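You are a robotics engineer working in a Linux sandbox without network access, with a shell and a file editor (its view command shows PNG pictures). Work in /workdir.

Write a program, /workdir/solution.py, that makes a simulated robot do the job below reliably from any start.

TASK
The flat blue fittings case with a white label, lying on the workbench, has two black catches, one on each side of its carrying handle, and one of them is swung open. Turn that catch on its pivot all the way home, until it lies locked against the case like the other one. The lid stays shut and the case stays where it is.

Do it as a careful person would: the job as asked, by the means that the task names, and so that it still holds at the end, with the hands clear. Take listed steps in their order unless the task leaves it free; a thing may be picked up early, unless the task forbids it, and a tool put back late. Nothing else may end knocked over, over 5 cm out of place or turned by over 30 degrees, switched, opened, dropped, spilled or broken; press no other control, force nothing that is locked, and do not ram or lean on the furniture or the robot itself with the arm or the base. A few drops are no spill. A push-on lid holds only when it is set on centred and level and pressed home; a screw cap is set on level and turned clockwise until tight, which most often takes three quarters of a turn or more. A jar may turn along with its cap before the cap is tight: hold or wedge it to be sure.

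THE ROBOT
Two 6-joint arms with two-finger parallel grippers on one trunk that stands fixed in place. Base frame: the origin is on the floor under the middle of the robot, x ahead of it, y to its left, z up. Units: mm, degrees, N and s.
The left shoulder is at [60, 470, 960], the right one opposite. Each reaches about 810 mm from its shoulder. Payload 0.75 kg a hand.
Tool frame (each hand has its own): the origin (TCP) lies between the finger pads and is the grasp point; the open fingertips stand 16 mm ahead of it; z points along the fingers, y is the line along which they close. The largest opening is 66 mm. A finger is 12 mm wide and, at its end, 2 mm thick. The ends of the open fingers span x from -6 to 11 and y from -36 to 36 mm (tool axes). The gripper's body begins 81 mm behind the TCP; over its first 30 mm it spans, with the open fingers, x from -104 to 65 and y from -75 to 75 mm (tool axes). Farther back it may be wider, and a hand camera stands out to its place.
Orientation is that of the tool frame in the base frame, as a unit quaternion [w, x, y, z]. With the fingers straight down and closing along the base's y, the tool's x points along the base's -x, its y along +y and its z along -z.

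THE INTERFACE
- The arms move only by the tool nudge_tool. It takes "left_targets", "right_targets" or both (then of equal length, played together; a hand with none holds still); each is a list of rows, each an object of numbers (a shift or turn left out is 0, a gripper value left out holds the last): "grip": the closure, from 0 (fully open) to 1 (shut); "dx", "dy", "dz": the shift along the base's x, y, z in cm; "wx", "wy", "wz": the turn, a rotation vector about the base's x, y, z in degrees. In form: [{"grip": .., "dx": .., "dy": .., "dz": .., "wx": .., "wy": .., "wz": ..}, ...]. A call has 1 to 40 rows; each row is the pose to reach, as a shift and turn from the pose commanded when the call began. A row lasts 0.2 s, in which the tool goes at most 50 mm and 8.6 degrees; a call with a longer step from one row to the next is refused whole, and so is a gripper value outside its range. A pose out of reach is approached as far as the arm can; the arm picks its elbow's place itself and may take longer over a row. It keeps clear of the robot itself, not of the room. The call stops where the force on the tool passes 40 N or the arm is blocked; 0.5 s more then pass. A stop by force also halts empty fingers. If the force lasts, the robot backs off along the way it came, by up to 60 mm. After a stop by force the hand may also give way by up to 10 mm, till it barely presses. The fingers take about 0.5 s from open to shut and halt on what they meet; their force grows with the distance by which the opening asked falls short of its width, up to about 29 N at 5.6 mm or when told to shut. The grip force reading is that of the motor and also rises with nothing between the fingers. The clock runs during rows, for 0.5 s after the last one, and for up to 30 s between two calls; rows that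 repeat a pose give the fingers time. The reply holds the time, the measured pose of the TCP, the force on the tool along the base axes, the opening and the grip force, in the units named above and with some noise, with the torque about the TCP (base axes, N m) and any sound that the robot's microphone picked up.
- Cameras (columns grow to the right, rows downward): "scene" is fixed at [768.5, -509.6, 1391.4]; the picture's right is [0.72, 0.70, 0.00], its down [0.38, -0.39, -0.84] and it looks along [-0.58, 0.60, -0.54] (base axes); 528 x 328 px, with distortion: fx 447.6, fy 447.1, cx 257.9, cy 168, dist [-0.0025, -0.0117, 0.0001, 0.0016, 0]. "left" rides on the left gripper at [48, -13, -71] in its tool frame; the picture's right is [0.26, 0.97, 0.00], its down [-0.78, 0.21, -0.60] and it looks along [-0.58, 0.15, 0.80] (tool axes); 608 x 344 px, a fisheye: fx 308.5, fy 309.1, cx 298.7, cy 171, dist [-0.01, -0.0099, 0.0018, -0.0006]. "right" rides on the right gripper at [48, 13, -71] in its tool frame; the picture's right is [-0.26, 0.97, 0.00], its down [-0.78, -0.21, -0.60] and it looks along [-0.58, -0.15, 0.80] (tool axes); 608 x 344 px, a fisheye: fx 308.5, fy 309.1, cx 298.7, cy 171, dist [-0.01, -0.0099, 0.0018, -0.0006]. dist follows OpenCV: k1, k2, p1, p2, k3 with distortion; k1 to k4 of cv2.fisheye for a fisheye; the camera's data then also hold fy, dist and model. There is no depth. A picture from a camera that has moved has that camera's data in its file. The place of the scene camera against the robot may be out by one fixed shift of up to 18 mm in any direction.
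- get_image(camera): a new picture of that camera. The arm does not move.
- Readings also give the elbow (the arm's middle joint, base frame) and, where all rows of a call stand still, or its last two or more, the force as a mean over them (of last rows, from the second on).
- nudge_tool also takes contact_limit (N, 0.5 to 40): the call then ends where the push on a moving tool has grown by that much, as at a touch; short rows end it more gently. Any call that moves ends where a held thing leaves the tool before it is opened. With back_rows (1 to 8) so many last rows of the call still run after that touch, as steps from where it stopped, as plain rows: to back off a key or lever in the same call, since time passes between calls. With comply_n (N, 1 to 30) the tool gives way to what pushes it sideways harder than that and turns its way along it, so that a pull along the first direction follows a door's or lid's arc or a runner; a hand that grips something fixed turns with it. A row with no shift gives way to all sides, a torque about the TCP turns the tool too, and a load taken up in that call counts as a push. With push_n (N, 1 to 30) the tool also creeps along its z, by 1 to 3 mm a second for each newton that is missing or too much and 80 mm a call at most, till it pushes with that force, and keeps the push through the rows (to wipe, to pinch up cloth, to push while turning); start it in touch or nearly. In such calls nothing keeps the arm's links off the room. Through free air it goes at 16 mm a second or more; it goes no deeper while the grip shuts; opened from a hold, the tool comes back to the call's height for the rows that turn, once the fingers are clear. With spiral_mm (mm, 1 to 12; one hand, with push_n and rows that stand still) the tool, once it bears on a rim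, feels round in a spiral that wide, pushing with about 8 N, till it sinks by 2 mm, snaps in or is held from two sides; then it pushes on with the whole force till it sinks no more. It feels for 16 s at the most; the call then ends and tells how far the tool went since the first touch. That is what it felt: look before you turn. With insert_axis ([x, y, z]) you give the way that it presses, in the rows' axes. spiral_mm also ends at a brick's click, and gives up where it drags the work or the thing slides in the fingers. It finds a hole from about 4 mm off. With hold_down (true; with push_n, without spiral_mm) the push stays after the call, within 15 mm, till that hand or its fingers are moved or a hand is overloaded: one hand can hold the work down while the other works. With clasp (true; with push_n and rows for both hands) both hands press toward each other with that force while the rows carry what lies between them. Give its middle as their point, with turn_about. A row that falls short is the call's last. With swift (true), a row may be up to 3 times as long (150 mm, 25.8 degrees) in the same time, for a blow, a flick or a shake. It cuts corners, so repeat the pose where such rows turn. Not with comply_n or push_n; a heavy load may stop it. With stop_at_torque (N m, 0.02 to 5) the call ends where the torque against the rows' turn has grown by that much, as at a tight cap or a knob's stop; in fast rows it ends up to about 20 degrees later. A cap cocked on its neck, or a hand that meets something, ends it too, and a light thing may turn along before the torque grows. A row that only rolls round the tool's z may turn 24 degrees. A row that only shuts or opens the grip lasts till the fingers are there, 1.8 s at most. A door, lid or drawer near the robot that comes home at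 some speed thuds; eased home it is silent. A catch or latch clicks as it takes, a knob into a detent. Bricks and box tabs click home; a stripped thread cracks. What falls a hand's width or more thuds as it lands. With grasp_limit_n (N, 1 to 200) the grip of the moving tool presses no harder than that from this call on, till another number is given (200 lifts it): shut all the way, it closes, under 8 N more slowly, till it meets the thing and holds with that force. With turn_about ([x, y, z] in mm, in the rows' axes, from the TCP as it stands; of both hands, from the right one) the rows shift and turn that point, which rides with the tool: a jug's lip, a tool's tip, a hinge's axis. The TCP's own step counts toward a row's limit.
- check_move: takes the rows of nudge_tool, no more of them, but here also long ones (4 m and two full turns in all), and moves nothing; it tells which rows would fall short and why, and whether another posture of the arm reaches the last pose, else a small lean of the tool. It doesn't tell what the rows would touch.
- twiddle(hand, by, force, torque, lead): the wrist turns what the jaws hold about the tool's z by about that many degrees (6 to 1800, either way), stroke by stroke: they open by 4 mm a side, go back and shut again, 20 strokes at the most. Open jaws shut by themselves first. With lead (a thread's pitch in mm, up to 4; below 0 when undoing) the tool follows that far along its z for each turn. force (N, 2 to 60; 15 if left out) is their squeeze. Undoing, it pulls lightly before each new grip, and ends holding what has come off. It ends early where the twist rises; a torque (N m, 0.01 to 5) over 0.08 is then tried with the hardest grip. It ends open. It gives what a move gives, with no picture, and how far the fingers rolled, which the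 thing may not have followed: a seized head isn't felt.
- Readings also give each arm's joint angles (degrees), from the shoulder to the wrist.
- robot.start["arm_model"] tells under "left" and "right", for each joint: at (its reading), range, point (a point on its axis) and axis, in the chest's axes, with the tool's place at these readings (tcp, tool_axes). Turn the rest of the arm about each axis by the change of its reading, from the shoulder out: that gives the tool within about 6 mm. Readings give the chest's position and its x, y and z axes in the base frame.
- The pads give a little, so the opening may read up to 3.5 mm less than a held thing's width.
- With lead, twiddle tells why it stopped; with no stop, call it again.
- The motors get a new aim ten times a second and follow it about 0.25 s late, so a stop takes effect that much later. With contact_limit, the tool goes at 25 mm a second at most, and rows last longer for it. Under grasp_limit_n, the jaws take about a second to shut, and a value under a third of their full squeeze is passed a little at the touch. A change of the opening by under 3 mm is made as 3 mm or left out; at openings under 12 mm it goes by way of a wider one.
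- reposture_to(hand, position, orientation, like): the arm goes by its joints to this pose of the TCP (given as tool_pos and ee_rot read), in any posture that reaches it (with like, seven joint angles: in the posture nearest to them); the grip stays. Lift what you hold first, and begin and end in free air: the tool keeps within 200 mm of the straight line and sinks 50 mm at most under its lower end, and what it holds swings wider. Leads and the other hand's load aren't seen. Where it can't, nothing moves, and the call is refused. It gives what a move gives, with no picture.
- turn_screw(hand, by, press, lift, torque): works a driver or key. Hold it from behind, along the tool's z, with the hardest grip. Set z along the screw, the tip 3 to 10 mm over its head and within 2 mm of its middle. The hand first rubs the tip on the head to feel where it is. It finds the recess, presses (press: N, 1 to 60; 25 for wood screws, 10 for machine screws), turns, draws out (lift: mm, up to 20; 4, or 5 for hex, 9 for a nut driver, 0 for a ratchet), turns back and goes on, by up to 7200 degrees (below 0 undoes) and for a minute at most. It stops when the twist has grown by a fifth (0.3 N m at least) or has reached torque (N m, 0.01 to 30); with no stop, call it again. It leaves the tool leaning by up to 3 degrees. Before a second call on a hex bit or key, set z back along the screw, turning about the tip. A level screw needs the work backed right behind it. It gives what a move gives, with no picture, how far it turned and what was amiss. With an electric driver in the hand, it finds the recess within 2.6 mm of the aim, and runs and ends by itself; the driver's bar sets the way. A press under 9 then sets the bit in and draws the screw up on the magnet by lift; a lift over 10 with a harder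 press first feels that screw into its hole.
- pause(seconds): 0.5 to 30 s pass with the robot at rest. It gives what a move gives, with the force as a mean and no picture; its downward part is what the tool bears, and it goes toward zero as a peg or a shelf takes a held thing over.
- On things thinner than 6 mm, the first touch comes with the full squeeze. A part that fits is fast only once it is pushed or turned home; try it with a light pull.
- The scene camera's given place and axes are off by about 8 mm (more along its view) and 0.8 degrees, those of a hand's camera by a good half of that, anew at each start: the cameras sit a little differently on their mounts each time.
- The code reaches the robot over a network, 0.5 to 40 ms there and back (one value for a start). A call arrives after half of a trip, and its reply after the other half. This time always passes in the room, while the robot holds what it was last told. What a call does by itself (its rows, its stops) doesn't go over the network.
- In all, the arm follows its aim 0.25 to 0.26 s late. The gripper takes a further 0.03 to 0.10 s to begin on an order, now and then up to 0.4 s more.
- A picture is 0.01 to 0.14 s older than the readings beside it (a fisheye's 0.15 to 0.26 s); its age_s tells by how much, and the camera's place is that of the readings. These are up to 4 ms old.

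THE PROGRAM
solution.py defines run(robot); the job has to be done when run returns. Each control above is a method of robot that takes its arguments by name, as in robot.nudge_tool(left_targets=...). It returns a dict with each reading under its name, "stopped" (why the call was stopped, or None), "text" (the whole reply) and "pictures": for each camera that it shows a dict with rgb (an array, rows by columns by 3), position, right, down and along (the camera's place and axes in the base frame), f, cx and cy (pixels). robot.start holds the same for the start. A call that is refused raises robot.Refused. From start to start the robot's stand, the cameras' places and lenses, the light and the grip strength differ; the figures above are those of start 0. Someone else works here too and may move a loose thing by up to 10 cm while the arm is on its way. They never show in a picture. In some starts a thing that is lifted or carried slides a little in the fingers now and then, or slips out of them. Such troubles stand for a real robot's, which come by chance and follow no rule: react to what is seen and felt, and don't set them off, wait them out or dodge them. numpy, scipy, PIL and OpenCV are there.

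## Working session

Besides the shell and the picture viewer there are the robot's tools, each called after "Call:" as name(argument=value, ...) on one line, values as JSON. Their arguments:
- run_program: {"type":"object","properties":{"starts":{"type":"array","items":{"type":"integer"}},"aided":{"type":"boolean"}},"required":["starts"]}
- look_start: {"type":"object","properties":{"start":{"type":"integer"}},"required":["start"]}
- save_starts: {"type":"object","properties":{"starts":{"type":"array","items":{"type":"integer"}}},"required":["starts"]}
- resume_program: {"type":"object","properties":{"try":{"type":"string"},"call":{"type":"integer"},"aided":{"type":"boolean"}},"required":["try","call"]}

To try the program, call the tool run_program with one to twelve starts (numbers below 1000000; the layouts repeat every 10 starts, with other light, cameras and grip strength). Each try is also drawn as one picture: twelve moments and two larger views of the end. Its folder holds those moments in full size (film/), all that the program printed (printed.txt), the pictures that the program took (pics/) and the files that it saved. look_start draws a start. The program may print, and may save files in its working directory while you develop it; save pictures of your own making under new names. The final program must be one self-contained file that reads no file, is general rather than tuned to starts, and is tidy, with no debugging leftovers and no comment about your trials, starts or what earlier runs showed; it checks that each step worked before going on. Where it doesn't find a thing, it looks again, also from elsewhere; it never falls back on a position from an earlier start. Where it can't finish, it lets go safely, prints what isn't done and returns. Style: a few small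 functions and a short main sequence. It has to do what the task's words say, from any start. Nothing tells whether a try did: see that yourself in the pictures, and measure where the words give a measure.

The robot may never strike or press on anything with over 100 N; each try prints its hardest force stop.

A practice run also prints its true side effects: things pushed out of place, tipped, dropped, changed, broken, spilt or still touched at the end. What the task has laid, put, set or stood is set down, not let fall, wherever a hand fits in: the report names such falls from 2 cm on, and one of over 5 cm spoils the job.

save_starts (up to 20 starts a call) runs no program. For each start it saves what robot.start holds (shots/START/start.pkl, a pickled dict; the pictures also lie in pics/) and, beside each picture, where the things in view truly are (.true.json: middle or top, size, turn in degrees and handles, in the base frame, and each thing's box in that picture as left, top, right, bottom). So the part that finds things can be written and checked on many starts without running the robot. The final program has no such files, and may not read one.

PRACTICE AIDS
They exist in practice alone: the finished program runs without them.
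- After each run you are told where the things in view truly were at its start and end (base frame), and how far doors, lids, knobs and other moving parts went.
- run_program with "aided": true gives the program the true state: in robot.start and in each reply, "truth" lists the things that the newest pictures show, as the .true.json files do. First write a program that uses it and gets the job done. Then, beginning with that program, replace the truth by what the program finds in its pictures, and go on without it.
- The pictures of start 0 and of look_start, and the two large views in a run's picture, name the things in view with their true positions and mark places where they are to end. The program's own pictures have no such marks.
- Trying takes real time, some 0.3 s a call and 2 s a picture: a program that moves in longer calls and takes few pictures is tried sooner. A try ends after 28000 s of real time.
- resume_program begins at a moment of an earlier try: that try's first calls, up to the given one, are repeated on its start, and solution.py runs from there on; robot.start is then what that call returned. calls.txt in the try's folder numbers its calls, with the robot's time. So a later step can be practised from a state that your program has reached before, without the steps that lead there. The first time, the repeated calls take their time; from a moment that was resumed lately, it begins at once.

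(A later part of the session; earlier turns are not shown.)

```bash
cd /workdir; mkdir -p dev; cat > dev/sheet.py <<'E'
import cv2, numpy as np, sys
def sheet(files, out, cols=3, scale=1.0):
    ims=[cv2.imread(f) for f in files]
    h=max(i.shape[0] for i in ims); w=max(i.shape[1] for i in ims)
    rows=(len(ims)+cols-1)//cols
    S=np.zeros((rows*h,cols*w,3),np.uint8)
    for k,i in enumerate(ims):
        r,c=divmod(k,cols); S[r*h:r*h+i.shape[0],c*w:c*w+i.shape[1]]=i
    if scale!=1: S=cv2.resize(S,None,fx=scale,fy=scale,interpolation=cv2.INTER_CUBIC)
    cv2.imwrite(out,S)
if __name__=='__main__':
    sheet(sys.argv[4:],sys.argv[1],int(sys.argv[2]),float(sys.argv[3]))
E
python3 dev/sheet.py dev/a.png 3 1 $(for s in 0 1 2 3 4; do for c in scene right left; do echo shots/$s/pics/000_$c.png; done; done)
python3 dev/sheet.py dev/b.png 3 1 $(for s in 5 6 7 8 9; do for c in scene right left; do echo shots/$s/pics/000_$c.png; done; done)
python3 -c "
import pickle
for s in range(20):
    d=pickle.load(open(f'shots/{s}/start.pkl','rb'))
    print(s,d['left_tool_pos'],d['right_tool_pos'],d['chest position'],d['pictures']['scene']['position'],d['pictures']['scene']['along'],d['pictures']['right']['f'],d['pictures']['right']['rgb'].shape)
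"
```

```text
0 [281.6, 69.2, 1064.2] [384.7, -296.5, 1066.1] [-0.0, 0.1, 960.0] [ 768.5 -509.6 1391.4] [-0.5837  0.6035 -0.5432] 308.5 (344, 608, 3)
1 [269.8, 106.6, 1064.7] [316.5, -159.4, 1064.9] [-0.1, -0.0, 960.0] [ 845.6 -385.6 1372.3] [-0.6591  0.5112 -0.5516] 308.5 (344, 608, 3)
2 [277.9, 83.2, 1064.4] [356.1, -220.0, 1065.7] [-0.2, 0.1, 960.1] [ 677.3  344.9 1428. ] [-0.4719 -0.6117 -0.6349] 308.5 (344, 608, 3)
3 [278.7, 80.1, 1064.5] [382.0, -254.2, 1065.9] [-0.0, 0.0, 960.0] [ 693.   260.1 1485.7] [-0.4974 -0.5075 -0.7036] 308.5 (344, 608, 3)
4 [267.3, 112.0, 1065.4] [360.1, -212.8, 1065.3] [0.1, 0.0, 960.0] [ 484.9  343.3 1560.6] [-0.1024 -0.6167 -0.7805] 308.5 (344, 608, 3)
5 [274.3, 94.6, 1088.4] [315.0, -161.8, 1065.2] [-0.1, -0.0, 960.2] [ 863.6  -17.8 1465.8] [-0.7314 -0.0181 -0.6817] 308.5 (344, 608, 3)
6 [287.6, 35.1, 1064.3] [311.5, -169.0, 1113.0] [-0.0, -0.0, 960.0] [ 805.5  295.3 1361.9] [-0.6423 -0.5651 -0.5177] 308.5 (344, 608, 3)
7 [274.6, 93.9, 1064.9] [314.8, -161.8, 1065.4] [0.1, -0.1, 959.9] [ 749.8 -422.4 1436. ] [-0.5035  0.5845 -0.6362] 308.5 (344, 608, 3)
8 [274.7, 93.2, 1064.4] [313.4, -165.3, 1100.7] [-0.3, 0.1, 960.1] [ 750.2 -454.3 1344.5] [-0.575   0.6393 -0.5106] 308.5 (344, 608, 3)
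9 [281.9, 68.6, 1064.3] [325.9, -262.4, 1066.3] [-0.2, 0.1, 959.8] [ 770.6  255.8 1409.1] [-0.619  -0.5044 -0.602 ] 308.5 (344, 608, 3)
10 [276.6, 86.9, 1103.0] [303.0, -184.5, 1106.4] [0.1, -0.1, 959.9] [ 869.4  -31.9 1466.2] [-0.7347 -0.028  -0.6778] 308.5 (344, 608, 3)
11 [271.0, 103.1, 1065.0] [308.1, -174.4, 1065.5] [0.0, 0.1, 960.0] [ 700.9 -473.3 1424.6] [-0.4332  0.6599 -0.6139] 308.5 (344, 608, 3)
12 [277.7, 83.4, 1064.4] [358.5, -215.4, 1065.4] [0.2, 0.1, 959.9] [ 853.4 -229.1 1443.3] [-0.7337  0.2097 -0.6463] 308.5 (344, 608, 3)
13 [284.3, 54.9, 1063.6] [294.5, -196.9, 1116.3] [-0.0, 0.1, 959.9] [ 688.  -514.5 1376.8] [-0.4737  0.6744 -0.5663] 308.5 (344, 608, 3)
14 [275.7, 90.4, 1064.7] [321.6, -148.5, 1065.3] [-0.0, 0.1, 960.0] [ 791.8 -419.9 1399.8] [-0.5662  0.5796 -0.586 ] 308.5 (344, 608, 3)
15 [283.1, 62.3, 1064.9] [306.9, -176.6, 1065.5] [-0.0, -0.2, 960.0] [ 763.1  142.2 1515.9] [-0.5993 -0.2608 -0.7568] 308.5 (344, 608, 3)
16 [285.7, 47.9, 1064.2] [359.3, -214.1, 1065.2] [0.0, -0.0, 960.1] [ 772.6   27.5 1538.1] [-0.587 -0.202 -0.784] 308.5 (344, 608, 3)
17 [281.2, 70.7, 1064.5] [305.3, -179.5, 1066.0] [0.0, 0.0, 960.2] [ 887.4 -215.4 1459.7] [-0.7113  0.202  -0.6732] 308.5 (344, 608, 3)
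18 [280.4, 74.1, 1064.3] [297.1, -193.4, 1116.6] [0.1, -0.1, 960.0] [ 709.7 -395.9 1468.8] [-0.5246  0.5191 -0.6748] 308.5 (344, 608, 3)
19 [287.6, 36.1, 1088.6] [329.4, -258.1, 1099.7] [0.1, 0.0, 960.1] [ 798.6 -183.7 1522.5] [-0.6435  0.0884 -0.7603] 308.5 (344, 608, 3)
```

View /workdir/dev/a.png

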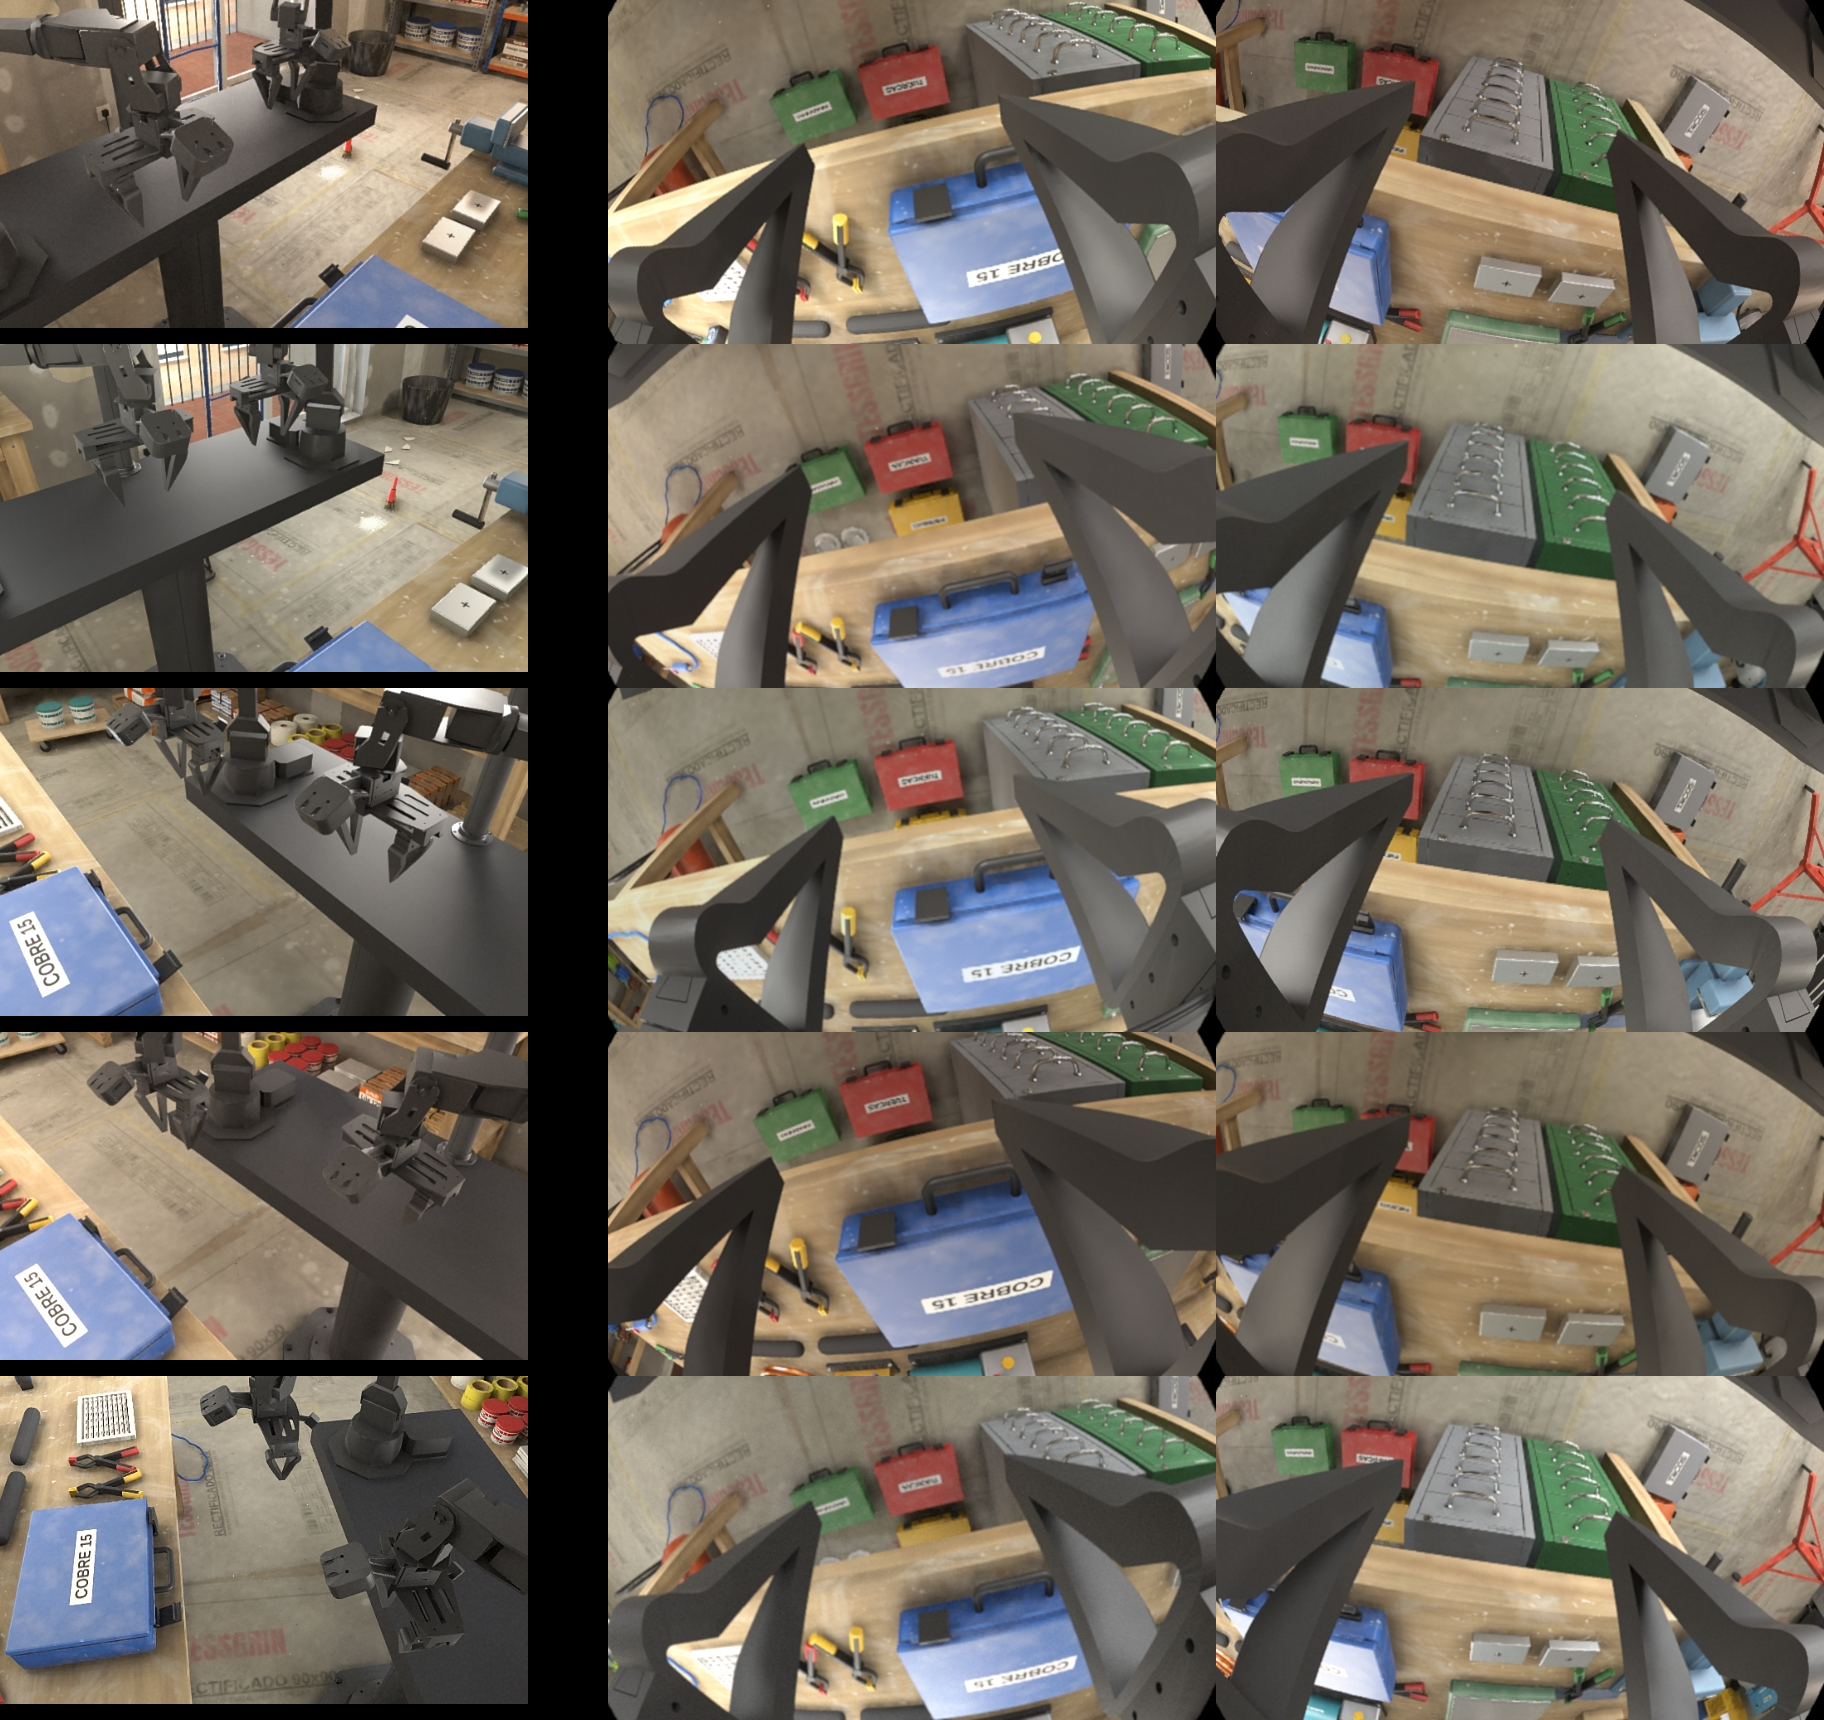

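View /workdir/dev/b.png

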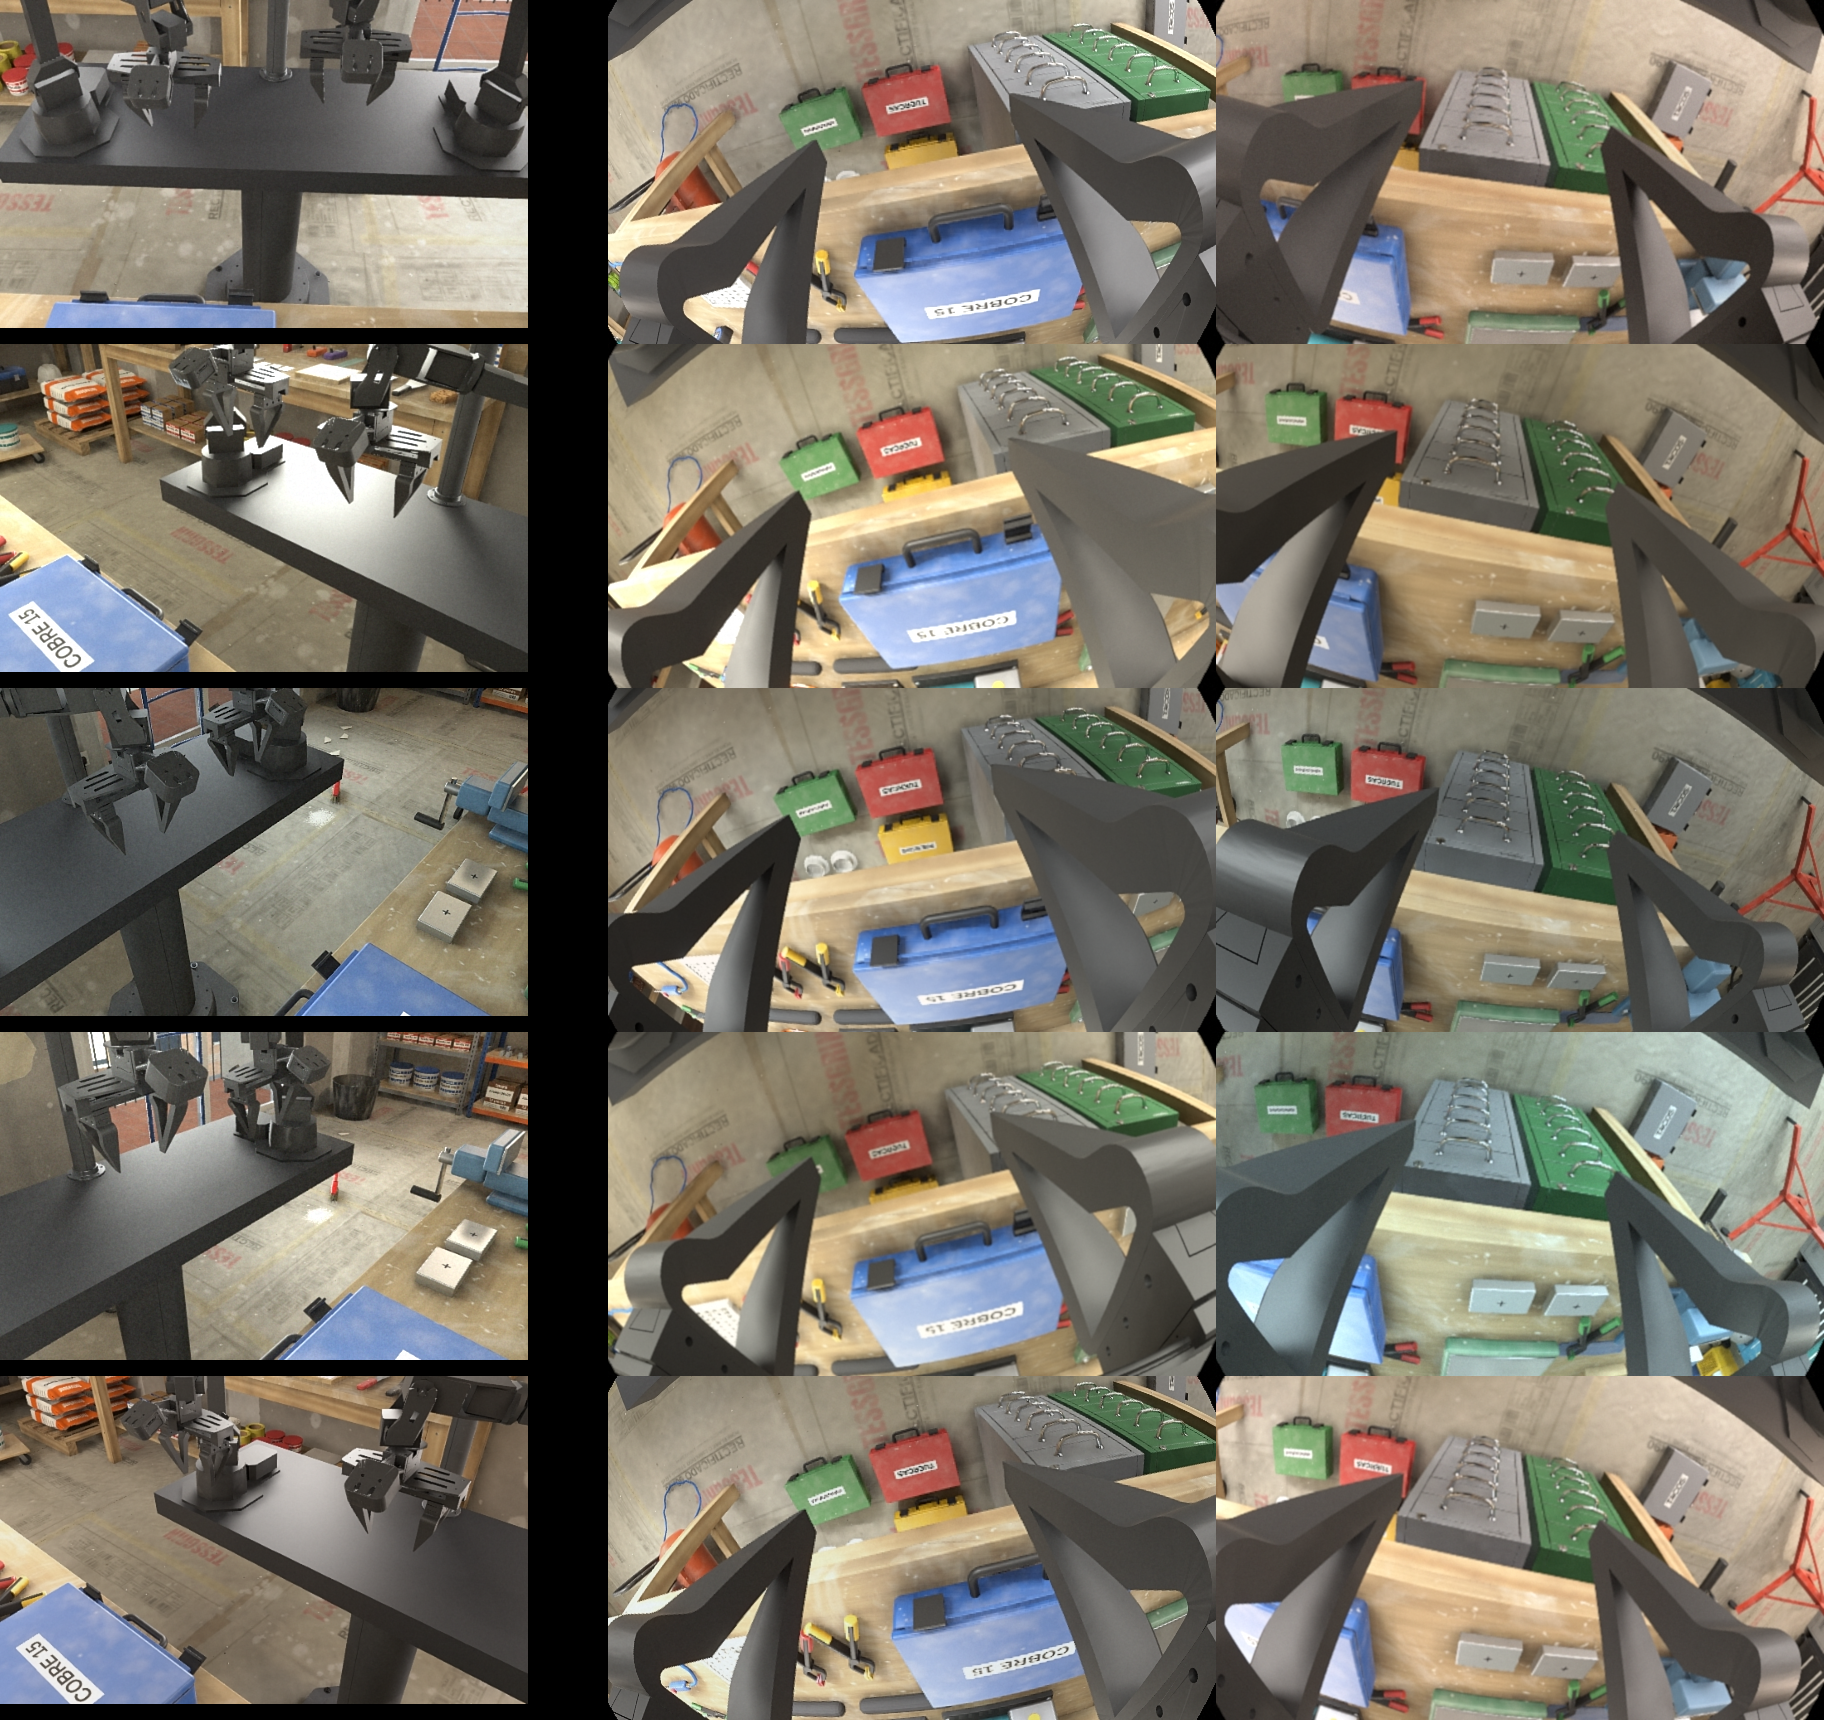

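```bash
cd /workdir; cat > dev/lib.py <<'E'
import numpy as np, cv2, pickle
from scipy.spatial.transform import Rotation as Rot

def quat_R(q): return Rot.from_quat([q[1],q[2],q[3],q[0]]).as_matrix()
def R_quat(R):
    q=Rot.from_matrix(R).as_quat(); return [float(q[3]),float(q[0]),float(q[1]),float(q[2])]
DOWN=np.diag([-1.,1,-1])
def ori(az,pitch,roll=0):
    """fingers point at azimuth az, pitch degrees below level"""
    return Rot.from_euler('z',az,degrees=True).as_matrix()@Rot.from_euler('y',pitch-90,degrees=True).as_matrix()@DOWN@Rot.from_euler('z',roll,degrees=True).as_matrix()
class Arm:
    def __init__(s,robot,side):
        s.robot=robot; s.side=side; s.r=robot.start; s.log=[]
    @property
    def p(s): return np.array(s.r[s.side+'_tool_pos'],float)
    @property
    def R(s): return quat_R(s.r[s.side+'_ee_rot'])
    @property
    def F(s): return np.array(s.r[s.side+'_wrist_force'],float)
    def rows(s,d,w,grip=None,step=30,astep=7):
        n=int(max(1,np.ceil(np.linalg.norm(d)/step),np.ceil(np.linalg.norm(w)/astep)))
        rows=[]
        for i in range(1,n+1):
            t=i/n
            row=dict(dx=d[0]*t/10,dy=d[1]*t/10,dz=d[2]*t/10,wx=w[0]*t,wy=w[1]*t,wz=w[2]*t)
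            row={k:float(v) for k,v in row.items()}
            if grip is not None: row['grip']=grip
            rows.append(row)
        return rows
    def send(s,rows,**kw):
        s.r=s.robot.nudge_tool(**{s.side+'_targets':rows},**kw)
        s.log.append(s.r)
        print(s.side,'t',s.r['time'],'p',s.p,'F',s.F,'stopped',s.r['stopped'],{k:v for k,v in s.r.items() if 'sound' in k})
        return s.r
    def goto(s,p,R=None,grip=None,step=30,**kw):
        d=np.array(p,float)-s.p
        w=np.zeros(3) if R is None else Rot.from_matrix(R@s.R.T).as_rotvec(degrees=True)
        rows=s.rows(d,w,grip,step)
        r=s.send(rows+[rows[-1]],**kw)
        if R is not None: print('    err',np.round(s.p-p,1),np.round(Rot.from_matrix(s.R@R.T).as_rotvec(degrees=True),1),r[s.side+'_joint angles'])
        return r
def thing(r,name):
    T=r['truth']; T=T['things'] if isinstance(T,dict) else T
    for t in T:
        if t['name'].endswith(name): return t
E
cat > dev/ex1.py <<'E'
def run(robot):
    a=Arm(robot,'right')
    print(robot.start['truth'] if 'truth' in robot.start else None)
    P=np.array(thing(robot.start,'left catch')['pivot'])
    r=a.goto(P+[-100,-100,170],ori(0,90))
    print(r['text']); print(list(r.keys())); print(list(r['pictures'].keys()))
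    a.goto(P+[-60,-20,100],ori(15,80))
    a.goto(P+[-90,-10,50],ori(15,60))
    a.goto(P+[-110,-10,20],ori(15,30))
    a.goto(P+[-110,-10,10],ori(15,5))
    a.goto(P+[-110,-10,60],ori(15,10))
    a.goto(P+[-110,-10,60],ori(15,10,-90))
    a.goto(P+[-110,-10,60],ori(15,10,-175))
    a.goto(P+[-80,-10,20],ori(15,10,-175))
    a.goto(P+[-80,-10,20],ori(15,10,-175),grip=1)
    a.goto(P+[-110,-200,60],ori(15,10,-175),grip=0)
    pickle.dump(a.log,open('log.pkl','wb'))
E
cat dev/lib.py dev/ex1.py > solution.py
```

```text
(no output)
```

Call:
run_program(starts=[0], aided=true)

```text
start 0: the program ran to its end; ended at 20 s after 11 calls; force stops 0; side effects: none; picture: runs/003_start0/film.png
truly, at the start (base frame, mm): copper fittings case left catch middle [521.0, -100.0, 890.0], turned to 70.0 degrees (shut 0.0, open 70.0); copper fittings case right catch middle [538.0, -300.0, 913.0], turned to 0.0 degrees (shut 0.0, open 70.0); copper fittings case lid middle [658.0, -200.0, 923.0], turned to -0.0 degrees (shut 0.0, open 110.0); fittings case middle [638.0, -200.0, 887.0], turned -90.0 degrees; second clamp jaw middle [641.0, -437.0, 871.0], turned to -0.0 degrees (shut 0.0, open 36.0); spring clamp middle [649.0, -466.0, 870.0], turned 2.0 degrees; aluminium foot block middle [600.0, 130.0, 870.0], turned -87.0 degrees; third clamp jaw middle [653.0, -529.0, 871.0], turned to -0.0 degrees (shut 0.0, open 36.0); spring clamp middle [657.0, -559.0, 870.0], turned -6.0 degrees; aluminium foot block middle [600.0, 250.0, 870.0], turned -89.0 degrees
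truly, at the end (base frame, mm): copper fittings case left catch middle [521.0, -100.0, 890.0], turned to 70.0 degrees (shut 0.0, open 70.0); copper fittings case right catch middle [538.0, -300.0, 913.0], turned to 0.0 degrees (shut 0.0, open 70.0); copper fittings case lid middle [658.0, -200.0, 923.0], turned to -0.0 degrees (shut 0.0, open 110.0); fittings case middle [638.0, -200.0, 887.0], turned -90.0 degrees; second clamp jaw middle [641.0, -437.0, 871.0], turned to -0.0 degrees (shut 0.0, open 36.0); spring clamp middle [649.0, -466.0, 870.0], turned 2.0 degrees; third clamp jaw middle [653.0, -529.0, 871.0], turned to -0.0 degrees (shut 0.0, open 36.0); spring clamp middle [657.0, -559.0, 870.0], turned -6.0 degrees; aluminium foot block middle [600.0, 130.0, 870.0], turned -87.0 degrees; aluminium foot block middle [600.0, 250.0, 870.0], turned -89.0 degrees; foam backer rod offcut middle [845.0, -420.0, 878.0]
truly, parts that move: copper fittings case left catch turns from 0 (shut) to 70 (open) degrees: 70 at the start, 70 to 70 on the way, 70 at the end; copper fittings case right catch turns from 0 (shut) to 70 (open) degrees: 0 at the start, 0 to 0 on the way, 0 at the end; copper fittings case lid turns from 0 (shut) to 110 (open) degrees: -0 at the start, -0 to -0 on the way, -0 at the end; second clamp jaw turns from 0 (shut) to 36 (open) degrees: -0 at the start, -0 to -0 on the way, -0 at the end; third clamp jaw turns from 0 (shut) to 36 (open) degrees: -0 at the start, -0 to -0 on the way, -0 at the end; first clamp jaw turns from 0 (shut) to 36 (open) degrees: -0 at the start, -0 to -0 on the way, -0 at the end
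, 325.9, 1218.2]
right_tool_pos: [445.1, -203.2, 1059.7]
right_ee_rot: [0.0, 0.002, 1.0, -0.001]
right_wrist_force: [-17.8, -13.6, -10.7]
right_ft_torque: [0.12, -0.27, 0.0]
right_width: 66.0
right_grasp_force: 0.1
right_joint angles: [34.8, 23.1, 0.0, 57.9, -0.1, 99.1, 34.9]
right_elbow: [202.0, -372.0, 1213.0]
right joints allow a turn about the tool's z of: [140.0, -210.0]
chest position: [-0.0, 0.1, 960.0]
chest axes: [[1.0, 0.0, 0.0], [0.0, 1.0, 0.0], [0.0, 0.0, 1.0]]
['stopped', 'text', 'time', 'left_tool_pos', 'left_ee_rot', 'left_wrist_force', 'left_ft_torque', 'left_width', 'left_grasp_force', 'left_joint angles', 'left_elbow', 'right_tool_pos', 'right_ee_rot', 'right_wrist_force', 'right_ft_torque', 'right_width', 'right_grasp_force', 'right_joint angles', 'right_elbow', "right joints allow a turn about the tool's z of", 'chest position', 'chest axes', 'truth', 'pictures']
[]
right t 3.1 p [ 484.7 -121.9  988.1] F [-17.7 -16.   -5.2] stopped None {}
    err [-1.3 -1.9 -1.9] [ 0.3  0.4 -0.1] [40.8, 34.3, 0.0, 53.6, -3.9, 83.2, 25.9]
right t 4.4 p [ 458.6 -108.6  924.8] F [14.2 15.1 -1.4] stopped None {}
    err [  2.6   1.4 -15.2] [-1.8  0.8  0.3] [48.2, 24.3, 0.0, 87.0, -22.6, 47.0, 44.9]
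right t 6.2 p [ 436.  -107.5  921. ] F [ 6.4  7.  -0.9] stopped None {}
    err [ 0.   2.5 11. ] [ 1.  -1.   0.6] [56.5, 19.7, 0.0, 113.3, -100.2, 35.3, 125.5]
right t 7.7 p [ 436.3 -108.7  909.1] F [2.1 0.9 6.8] stopped None {}
    err [0.3 1.3 9.1] [ 0.3 -0.4  0.5] [59.1, 31.6, 0.0, 118.2, -130.4, 64.3, 157.6]
right t 8.8 p [ 433.2 -109.4  933.1] F [  3.3   8.9 -10. ] stopped None {}
    err [ -2.8   0.6 -16.9] [-1.3  0.6  0.2] [59.3, 24.3, 0.0, 118.3, -122.9, 54.6, 147.5]
right t 12.2 p [ 436.5 -110.5  951. ] F [ 6.3 12.9 -9.4] stopped None {}
    err [ 0.5 -0.5  1. ] [0.1 1.8 1.4] [58.1, 20.9, 0.0, 118.5, -123.2, 51.0, 56.9]
right t 15.5 p [ 436.6 -111.6  950.8] F [ 3.   4.4 -6.4] stopped None {}
    err [ 0.6 -1.6  0.8] [-0.5  1.9  1.4] [58.0, 20.7, 0.0, 118.6, -122.9, 50.7, -29.1]
right t 16.6 p [ 461.7 -110.3  919.2] F [-7.5 -9.   5.6] stopped None {}
    err [-4.3 -0.3  9.2] [ 0.5 -0.6  0.4] [55.5, 28.8, 0.0, 115.1, -129.1, 54.9, -22.2]
right t 17.6 p [ 467.1 -109.4  912.4] F [ -8.5 -10.3   5.2] stopped None {}
    err [1.1 0.6 2.4] [ 0.4 -0.1 -0.1] [55.0, 30.2, 0.0, 114.0, -129.0, 54.7, -22.2]
right t 19.7 p [ 440.1 -297.4  946.8] F [  8.7   8.8 -11.6] stopped None {}
    err [ 4.1  2.6 -3.2] [-0.3  0.4  0. ] [32.7, 6.3, 0.0, 147.2, -158.2, 54.4, -4.9]
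```

```bash
cd /workdir; head -60 runs/003_start0/printed.txt | cut -c1-600; cat runs/003_start0/calls.txt | cut -c1-200; ls -R runs/003_start0
cat >> dev/lib.py <<'E'
class Cmd(Arm):
    """keeps the commanded pose"""
    def __init__(s,robot,side):
        super().__init__(robot,side); s.cp=s.p; s.cR=s.R; s.pics=[]
    def goto(s,p,R=None,grip=None,step=30,**kw):
        R=s.cR if R is None else R
        d=np.array(p,float)-s.cp
        w=Rot.from_matrix(R@s.cR.T).as_rotvec(degrees=True)
        rows=s.rows(d,w,grip,step)
        r=s.send(rows+[rows[-1]],**kw)
        s.cp=np.array(p,float); s.cR=R
        print('    err',np.round(s.p-p,1),np.round(Rot.from_matrix(s.R@R.T).as_rotvec(degrees=True),1),r[s.side+'_joint angles'])
        return r
    def look(s,cam=None):
        r=s.robot.get_image(camera=cam or s.side)
        s.pics.append(r); return r
E
cat > dev/ex1.py <<'E'
def run(robot):
    a=Cmd(robot,'right')
    P=np.array(thing(robot.start,'left catch')['pivot'])
    def g(*x,**k):
        a.goto(*x,**k); return a.look()
    r=g(P+[-100,-100,170],ori(0,90))
    print(r['text']); print(list(r.keys())); print(list(r['pictures'].keys()))
    g(P+[-60,-20,100],ori(15,80))
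    g(P+[-90,-10,50],ori(15,60))
    g(P+[-110,-10,20],ori(15,30))
    g(P+[-110,-10,10],ori(15,5))
    a.goto(P+[-110,-10,60],ori(15,10))
    g(P+[-110,-10,60],ori(15,10,-90))
    g(P+[-110,-10,60],ori(15,10,-175))
    g(P+[-80,-10,20],ori(15,10,-175))
    g(P+[-80,-10,20],ori(15,10,-175),grip=1)
    g(P+[-80,-60,20],ori(50,10,-175),grip=0)
    g(P+[-80,-200,40],ori(15,10,-175),grip=0)
    g(P+[-150,-100,60],ori(15,0,-175),grip=0)
    pickle.dump(a.pics,open('log.pkl','wb'))
E
cat dev/lib.py dev/ex1.py > solution.py
```

```text
[{'name': 'copper fittings case left catch', 'centre': [521.0, -100.0, 890.0], 'handles': [[505.0, -100.0, 895.0]], 'moves': 'turns', 'axis': [0.0, -1.0, 0.0], 'pivot': [546.0, -100.0, 890.0], 'now': 70.0, 'shut_open': [0.0, 70.0]}, {'name': 'copper fittings case right catch', 'centre': [538.0, -300.0, 913.0], 'handles': [[537.0, -300.0, 930.0]], 'moves': 'turns', 'axis': [0.0, -1.0, 0.0], 'pivot': [546.0, -300.0, 890.0], 'now': 0.0, 'shut_open': [0.0, 70.0]}, {'name': 'copper fittings case lid', 'centre': [658.0, -200.0, 923.0], 'handles': [[544.0, -200.0, 920.0]], 'moves': 'turns', 'axis': [
right t 1.6 p [ 445.1 -203.2 1059.7] F [-17.8 -13.6 -10.7] stopped None {}
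    err [-0.9 -3.2 -0.3] [-0.1  0.  -0.2] [34.8, 23.1, 0.0, 57.9, -0.1, 99.1, 34.9]
time: 1.6
left_tool_pos: [281.9, 68.9, 1063.4]
left_ee_rot: [-0.002, 0.0, 1.0, 0.005]
left_wrist_force: [2.1, -5.0, 3.9]
left_ft_torque: [0.15, 0.06, -0.02]
left_width: 66.0
left_grasp_force: 0.1
left_joint angles: [61.1, 21.2, 0.0, 60.1, 0.1, 99.3, 61.0]
left_elbow: [139.2, 325.9, 1218.2]
right_tool_pos: [445.1, -203.2, 1059.7]
right_ee_rot: [0.0, 0.002, 1.0, -0.001]
right_wrist_force: [-17.8, -13.6, -10.7]
right_ft_torque: [0.12, -0.27, 0.0]
right_width: 66.0
right_grasp_force: 0.1
right_joint angles: [34.8, 23.1, 0.0, 57.9, -0.1, 99.1, 34.9]
right_elbow: [202.0, -372.0, 1213.0]
right joints allow a turn about the tool's z of: [140.0, -210.0]
chest position: [-0.0, 0.1, 960.0]
chest axes: [[1.0, 0.0, 0.0], [0.0, 1.0, 0.0], [0.0, 0.0, 1.0]]
['stopped', 'text', 'time', 'left_tool_pos', 'left_ee_rot', 'left_wrist_force', 'left_ft_torque', 'left_width', 'left_grasp_force', 'left_joint angles', 'left_elbow', 'right_tool_pos', 'right_ee_rot', 'right_wrist_force', 'right_ft_torque', 'right_width', 'right_grasp_force', 'right_joint angles', 'right_elbow', "right joints allow a turn about the tool's z of", 'chest position', 'chest axes', 'truth', 'pictures']
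[]
right t 3.1 p [ 484.7 -121.9  988.1] F [-17.7 -16.   -5.2] stopped None {}
    err [-1.3 -1.9 -1.9] [ 0.3  0.4 -0.1] [40.8, 34.3, 0.0, 53.6, -3.9, 83.2, 25.9]
right t 4.4 p [ 458.6 -108.6  924.8] F [14.2 15.1 -1.4] stopped None {}
    err [  2.6   1.4 -15.2] [-1.8  0.8  0.3] [48.2, 24.3, 0.0, 87.0, -22.6, 47.0, 44.9]
right t 6.2 p [ 436.  -107.5  921. ] F [ 6.4  7.  -0.9] stopped None {}
    err [ 0.   2.5 11. ] [ 1.  -1.   0.6] [56.5, 19.7, 0.0, 113.3, -100.2, 35.3, 125.5]
right t 7.7 p [ 436.3 -108.7  909.1] F [2.1 0.9 6.8] stopped None {}
    err [0.3 1.3 9.1] [ 0.3 -0.4  0.5] [59.1, 31.6, 0.0, 118.2, -130.4, 64.3, 157.6]
right t 8.8 p [ 433.2 -109.4  933.1] F [  3.3   8.9 -10. ] stopped None {}
    err [ -2.8   0.6 -16.9] [-1.3  0.6  0.2] [59.3, 24.3, 0.0, 118.3, -122.9, 54.6, 147.5]
right t 12.2 p [ 436.5 -110.5  951. ] F [ 6.3 12.9 -9.4] stopped None {}
    err [ 0.5 -0.5  1. ] [0.1 1.8 1.4] [58.1, 20.9, 0.0, 118.5, -123.2, 51.0, 56.9]
right t 15.5 p [ 436.6 -111.6  950.8] F [ 3.   4.4 -6.4] stopped None {}
    err [ 0.6 -1.6  0.8] [-0.5  1.9  1.4] [58.0, 20.7, 0.0, 118.6, -122.9, 50.7, -29.1]
right t 16.6 p [ 461.7 -110.3  919.2] F [-7.5 -9.   5.6] stopped None {}
    err [-4.3 -0.3  9.2] [ 0.5 -0.6  0.4] [55.5, 28.8, 0.0, 115.1, -129.1, 54.9, -22.2]
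right t 17.6 p [ 467.1 -109.4  912.4] F [ -8.5 -10.3   5.2] stopped None {}
    err [1.1 0.6 2.4] [ 0.4 -0.1 -0.1] [55.0, 30.2, 0.0, 114.0, -129.0, 54.7, -22.2]
right t 19.7 p [ 440.1 -297.4  946.8] F [  8.7   8.8 -11.6] stopped None {}
    err [ 4.1  2.6 -3.2] [-0.3  0.4  0. ] [32.7, 6.3, 0.0, 147.2, -158.2, 54.4, -4.9]
1 1.6 s nudge_tool
2 3.1 s nudge_tool
3 4.4 s nudge_tool
4 6.2 s nudge_tool
5 7.7 s nudge_tool
6 8.8 s nudge_tool
7 12.2 s nudge_tool
8 15.5 s nudge_tool
9 16.6 s nudge_tool
10 17.6 s nudge_tool
11 19.7 s nudge_tool
runs/003_start0:
calls.txt
film
film.png
log.pkl
pics
printed.txt
solution.py

runs/003_start0/film:
00_0s.png
01_0s.png
02_6s.png
03_6s.png
04_6s.png
05_12s.png
06_12s.png
07_18s.png
08_18s.png
09_18s.png
10_20s.png
11_20s.png

runs/003_start0/pics:
000_left.json
000_left.png
000_right.json
000_right.png
000_scene.json
000_scene.png
```

Call:
run_program(starts=[0], aided=true)

```text
start 0: the program ran to its end; ended at 23 s after 25 calls; force stops 0; side effects: none; picture: runs/004_start0/film.png
truly, at the start (base frame, mm): copper fittings case left catch middle [521.0, -100.0, 890.0], turned to 70.0 degrees (shut 0.0, open 70.0); copper fittings case right catch middle [538.0, -300.0, 913.0], turned to 0.0 degrees (shut 0.0, open 70.0); copper fittings case lid middle [658.0, -200.0, 923.0], turned to -0.0 degrees (shut 0.0, open 110.0); fittings case middle [638.0, -200.0, 887.0], turned -90.0 degrees; second clamp jaw middle [641.0, -437.0, 871.0], turned to -0.0 degrees (shut 0.0, open 36.0); spring clamp middle [649.0, -466.0, 870.0], turned 2.0 degrees; aluminium foot block middle [600.0, 130.0, 870.0], turned -87.0 degrees; third clamp jaw middle [653.0, -529.0, 871.0], turned to -0.0 degrees (shut 0.0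, open 36.0); spring clamp middle [657.0, -559.0, 870.0], turned -6.0 degrees; aluminium foot block middle [600.0, 250.0, 870.0], turned -89.0 degrees
truly, at the end (base frame, mm): copper fittings case left catch middle [521.0, -100.0, 890.0], turned to 70.0 degrees (shut 0.0, open 70.0); copper fittings case right catch middle [538.0, -300.0, 913.0], turned to 0.0 degrees (shut 0.0, open 70.0); copper fittings case lid middle [658.0, -200.0, 923.0], turned to -0.0 degrees (shut 0.0, open 110.0); fittings case middle [638.0, -200.0, 887.0], turned -90.0 degrees; second clamp jaw middle [641.0, -437.0, 871.0], turned to -0.0 degrees (shut 0.0, open 36.0); spring clamp middle [649.0, -466.0, 870.0], turned 2.0 degrees; aluminium foot block middle [600.0, 130.0, 870.0], turned -87.0 degrees; aluminium foot block middle [600.0, 250.0, 870.0], turned -89.0 degrees; third clamp jaw middle [653.0, -529.0, 871.0], turned to -0.0 degrees (shut 0.0, open 36.0)
truly, parts that move: copper fittings case left catch turns from 0 (shut) to 70 (open) degrees: 70 at the start, 70 to 70 on the way, 70 at the end; copper fittings case right catch turns from 0 (shut) to 70 (open) degrees: 0 at the start, 0 to 0 on the way, 0 at the end; copper fittings case lid turns from 0 (shut) to 110 (open) degrees: -0 at the start, -0 to -0 on the way, -0 at the end; second clamp jaw turns from 0 (shut) to 36 (open) degrees: -0 at the start, -0 to -0 on the way, -0 at the end; third clamp jaw turns from 0 (shut) to 36 (open) degrees: -0 at the start, -0 to -0 on the way, -0 at the end; first clamp jaw turns from 0 (shut) to 36 (open) degrees: -0 at the start, -0 to -0 on the way, -0 at the end
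right t 1.6 p [ 444.6 -202.9 1059.5] F [-17.7 -13.6 -10.6] stopped None {}
    err [-1.4 -2.9 -0.5] [-0.1  0.  -0.2] [34.8, 23.1, 0.0, 58.0, -0.1, 99.1, 35.0]
taken
['stopped', 'text', 'taken', 'truth', 'pictures']
['right']
right t 3.2 p [ 484.2 -124.1  987.6] F [-15.5 -13.7  -4.2] stopped None {}
    err [-1.8 -4.1 -2.4] [-0.2  0.4 -0.4] [40.8, 34.1, 0.0, 54.1, -4.3, 83.3, 26.3]
right t 4.6 p [ 456.8 -113.6  923.8] F [14.4 14.9 -1.2] stopped None {}
    err [  0.8  -3.6 -16.2] [-1.1  1.1  0.1] [47.7, 23.3, 0.0, 88.8, -21.9, 45.8, 44.6]
right t 6.5 p [ 436.9 -111.2  912.4] F [3.3 2.3 4.1] stopped None {}
    err [ 0.9 -1.2  2.4] [ 0.4 -0.4  0.2] [56.2, 20.5, 0.0, 113.6, -100.5, 35.3, 126.1]
right t 8.0 p [ 436.6 -110.7  901.8] F [ 1.2 -0.1  6. ] stopped None {}
    err [ 0.6 -0.7  1.8] [-0.3 -0.2 -0. ] [59.1, 32.7, 0.0, 118.1, -130.1, 65.0, 157.7]
right t 9.2 p [ 433.8 -109.3  936.2] F [ 4.8  9.8 -9.4] stopped None {}
    err [ -2.2   0.7 -13.8] [-1.3  0.3  0.9] [59.0, 23.8, 0.0, 118.5, -123.9, 54.3, 147.8]
right t 12.5 p [ 434.3 -111.8  935.6] F [ 5.3  8.4 -8.3] stopped None {}
    err [ -1.7  -1.8 -14.4] [-1.8  2.   0.8] [58.6, 22.8, 0.0, 118.7, -122.5, 52.1, 56.2]
right t 15.9 p [ 434.8 -114.1  937.2] F [-1.9 -4.1 -7. ] stopped None {}
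    err [ -1.2  -4.1 -12.8] [-2.1  2.5 -0.6] [58.9, 22.6, 0.0, 118.1, -119.9, 52.5, -30.7]
right t 17.1 p [ 461.  -111.9  906.7] F [-7.6 -9.6  6.5] stopped None {}
    err [-5.  -1.9 -3.3] [-1.2  2.  -0.2] [55.5, 29.4, 0.0, 114.8, -126.6, 52.8, -24.4]
right t 18.4 p [ 461.7 -111.3  907.5] F [-5.5 -6.8  4.2] stopped None {}
    err [-4.3 -1.3 -2.5] [-1.   1.8 -0.4] [55.5, 29.5, 0.0, 114.6, -126.7, 53.1, -24.3]
right t 19.8 p [ 462.4 -141.1  896.3] F [  9.4   9.5 -10.5] stopped None {}
    err [ -3.6  18.9 -13.7] [ -2.5   2.1 -13. ] [40.7, 25.4, 0.0, 126.1, -174.9, 48.4, 2.1]
right t 21.6 p [ 465.6 -281.8  923. ] F [ 10.1   6.5 -10. ] stopped None {}
    err [-0.4 18.2 -7. ] [ -1.4   2.5 -13.2] [41.0, 15.9, 0.0, 136.4, -132.4, 57.1, -16.7]
right t 23.3 p [ 394.8 -182.7  951.7] F [ -2.7 -11.    5.4] stopped None {}
    err [-1.2 17.3  1.7] [  1.4   2.  -13.1] [64.3, 21.1, 0.0, 129.3, -113.6, 75.3, -20.3]
```

```bash
cd /workdir; ls runs/004_start0/pics; python3 dev/sheet.py dev/a.png 3 1 $(ls runs/004_start0/pics/*right.png | tail -n +2)
```

```text
000_left.json
000_left.png
000_right.json
000_right.png
000_scene.json
000_scene.png
002_right.json
002_right.png
004_right.json
004_right.png
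006_right.json
006_right.png
009_right.json
009_right.png
011_right.json
011_right.png
015_right.json
015_right.png
017_right.json
017_right.png
019_right.json
019_right.png
022_right.json
022_right.png
024_right.json
024_right.png
026_right.json
026_right.png
028_right.json
028_right.png
```

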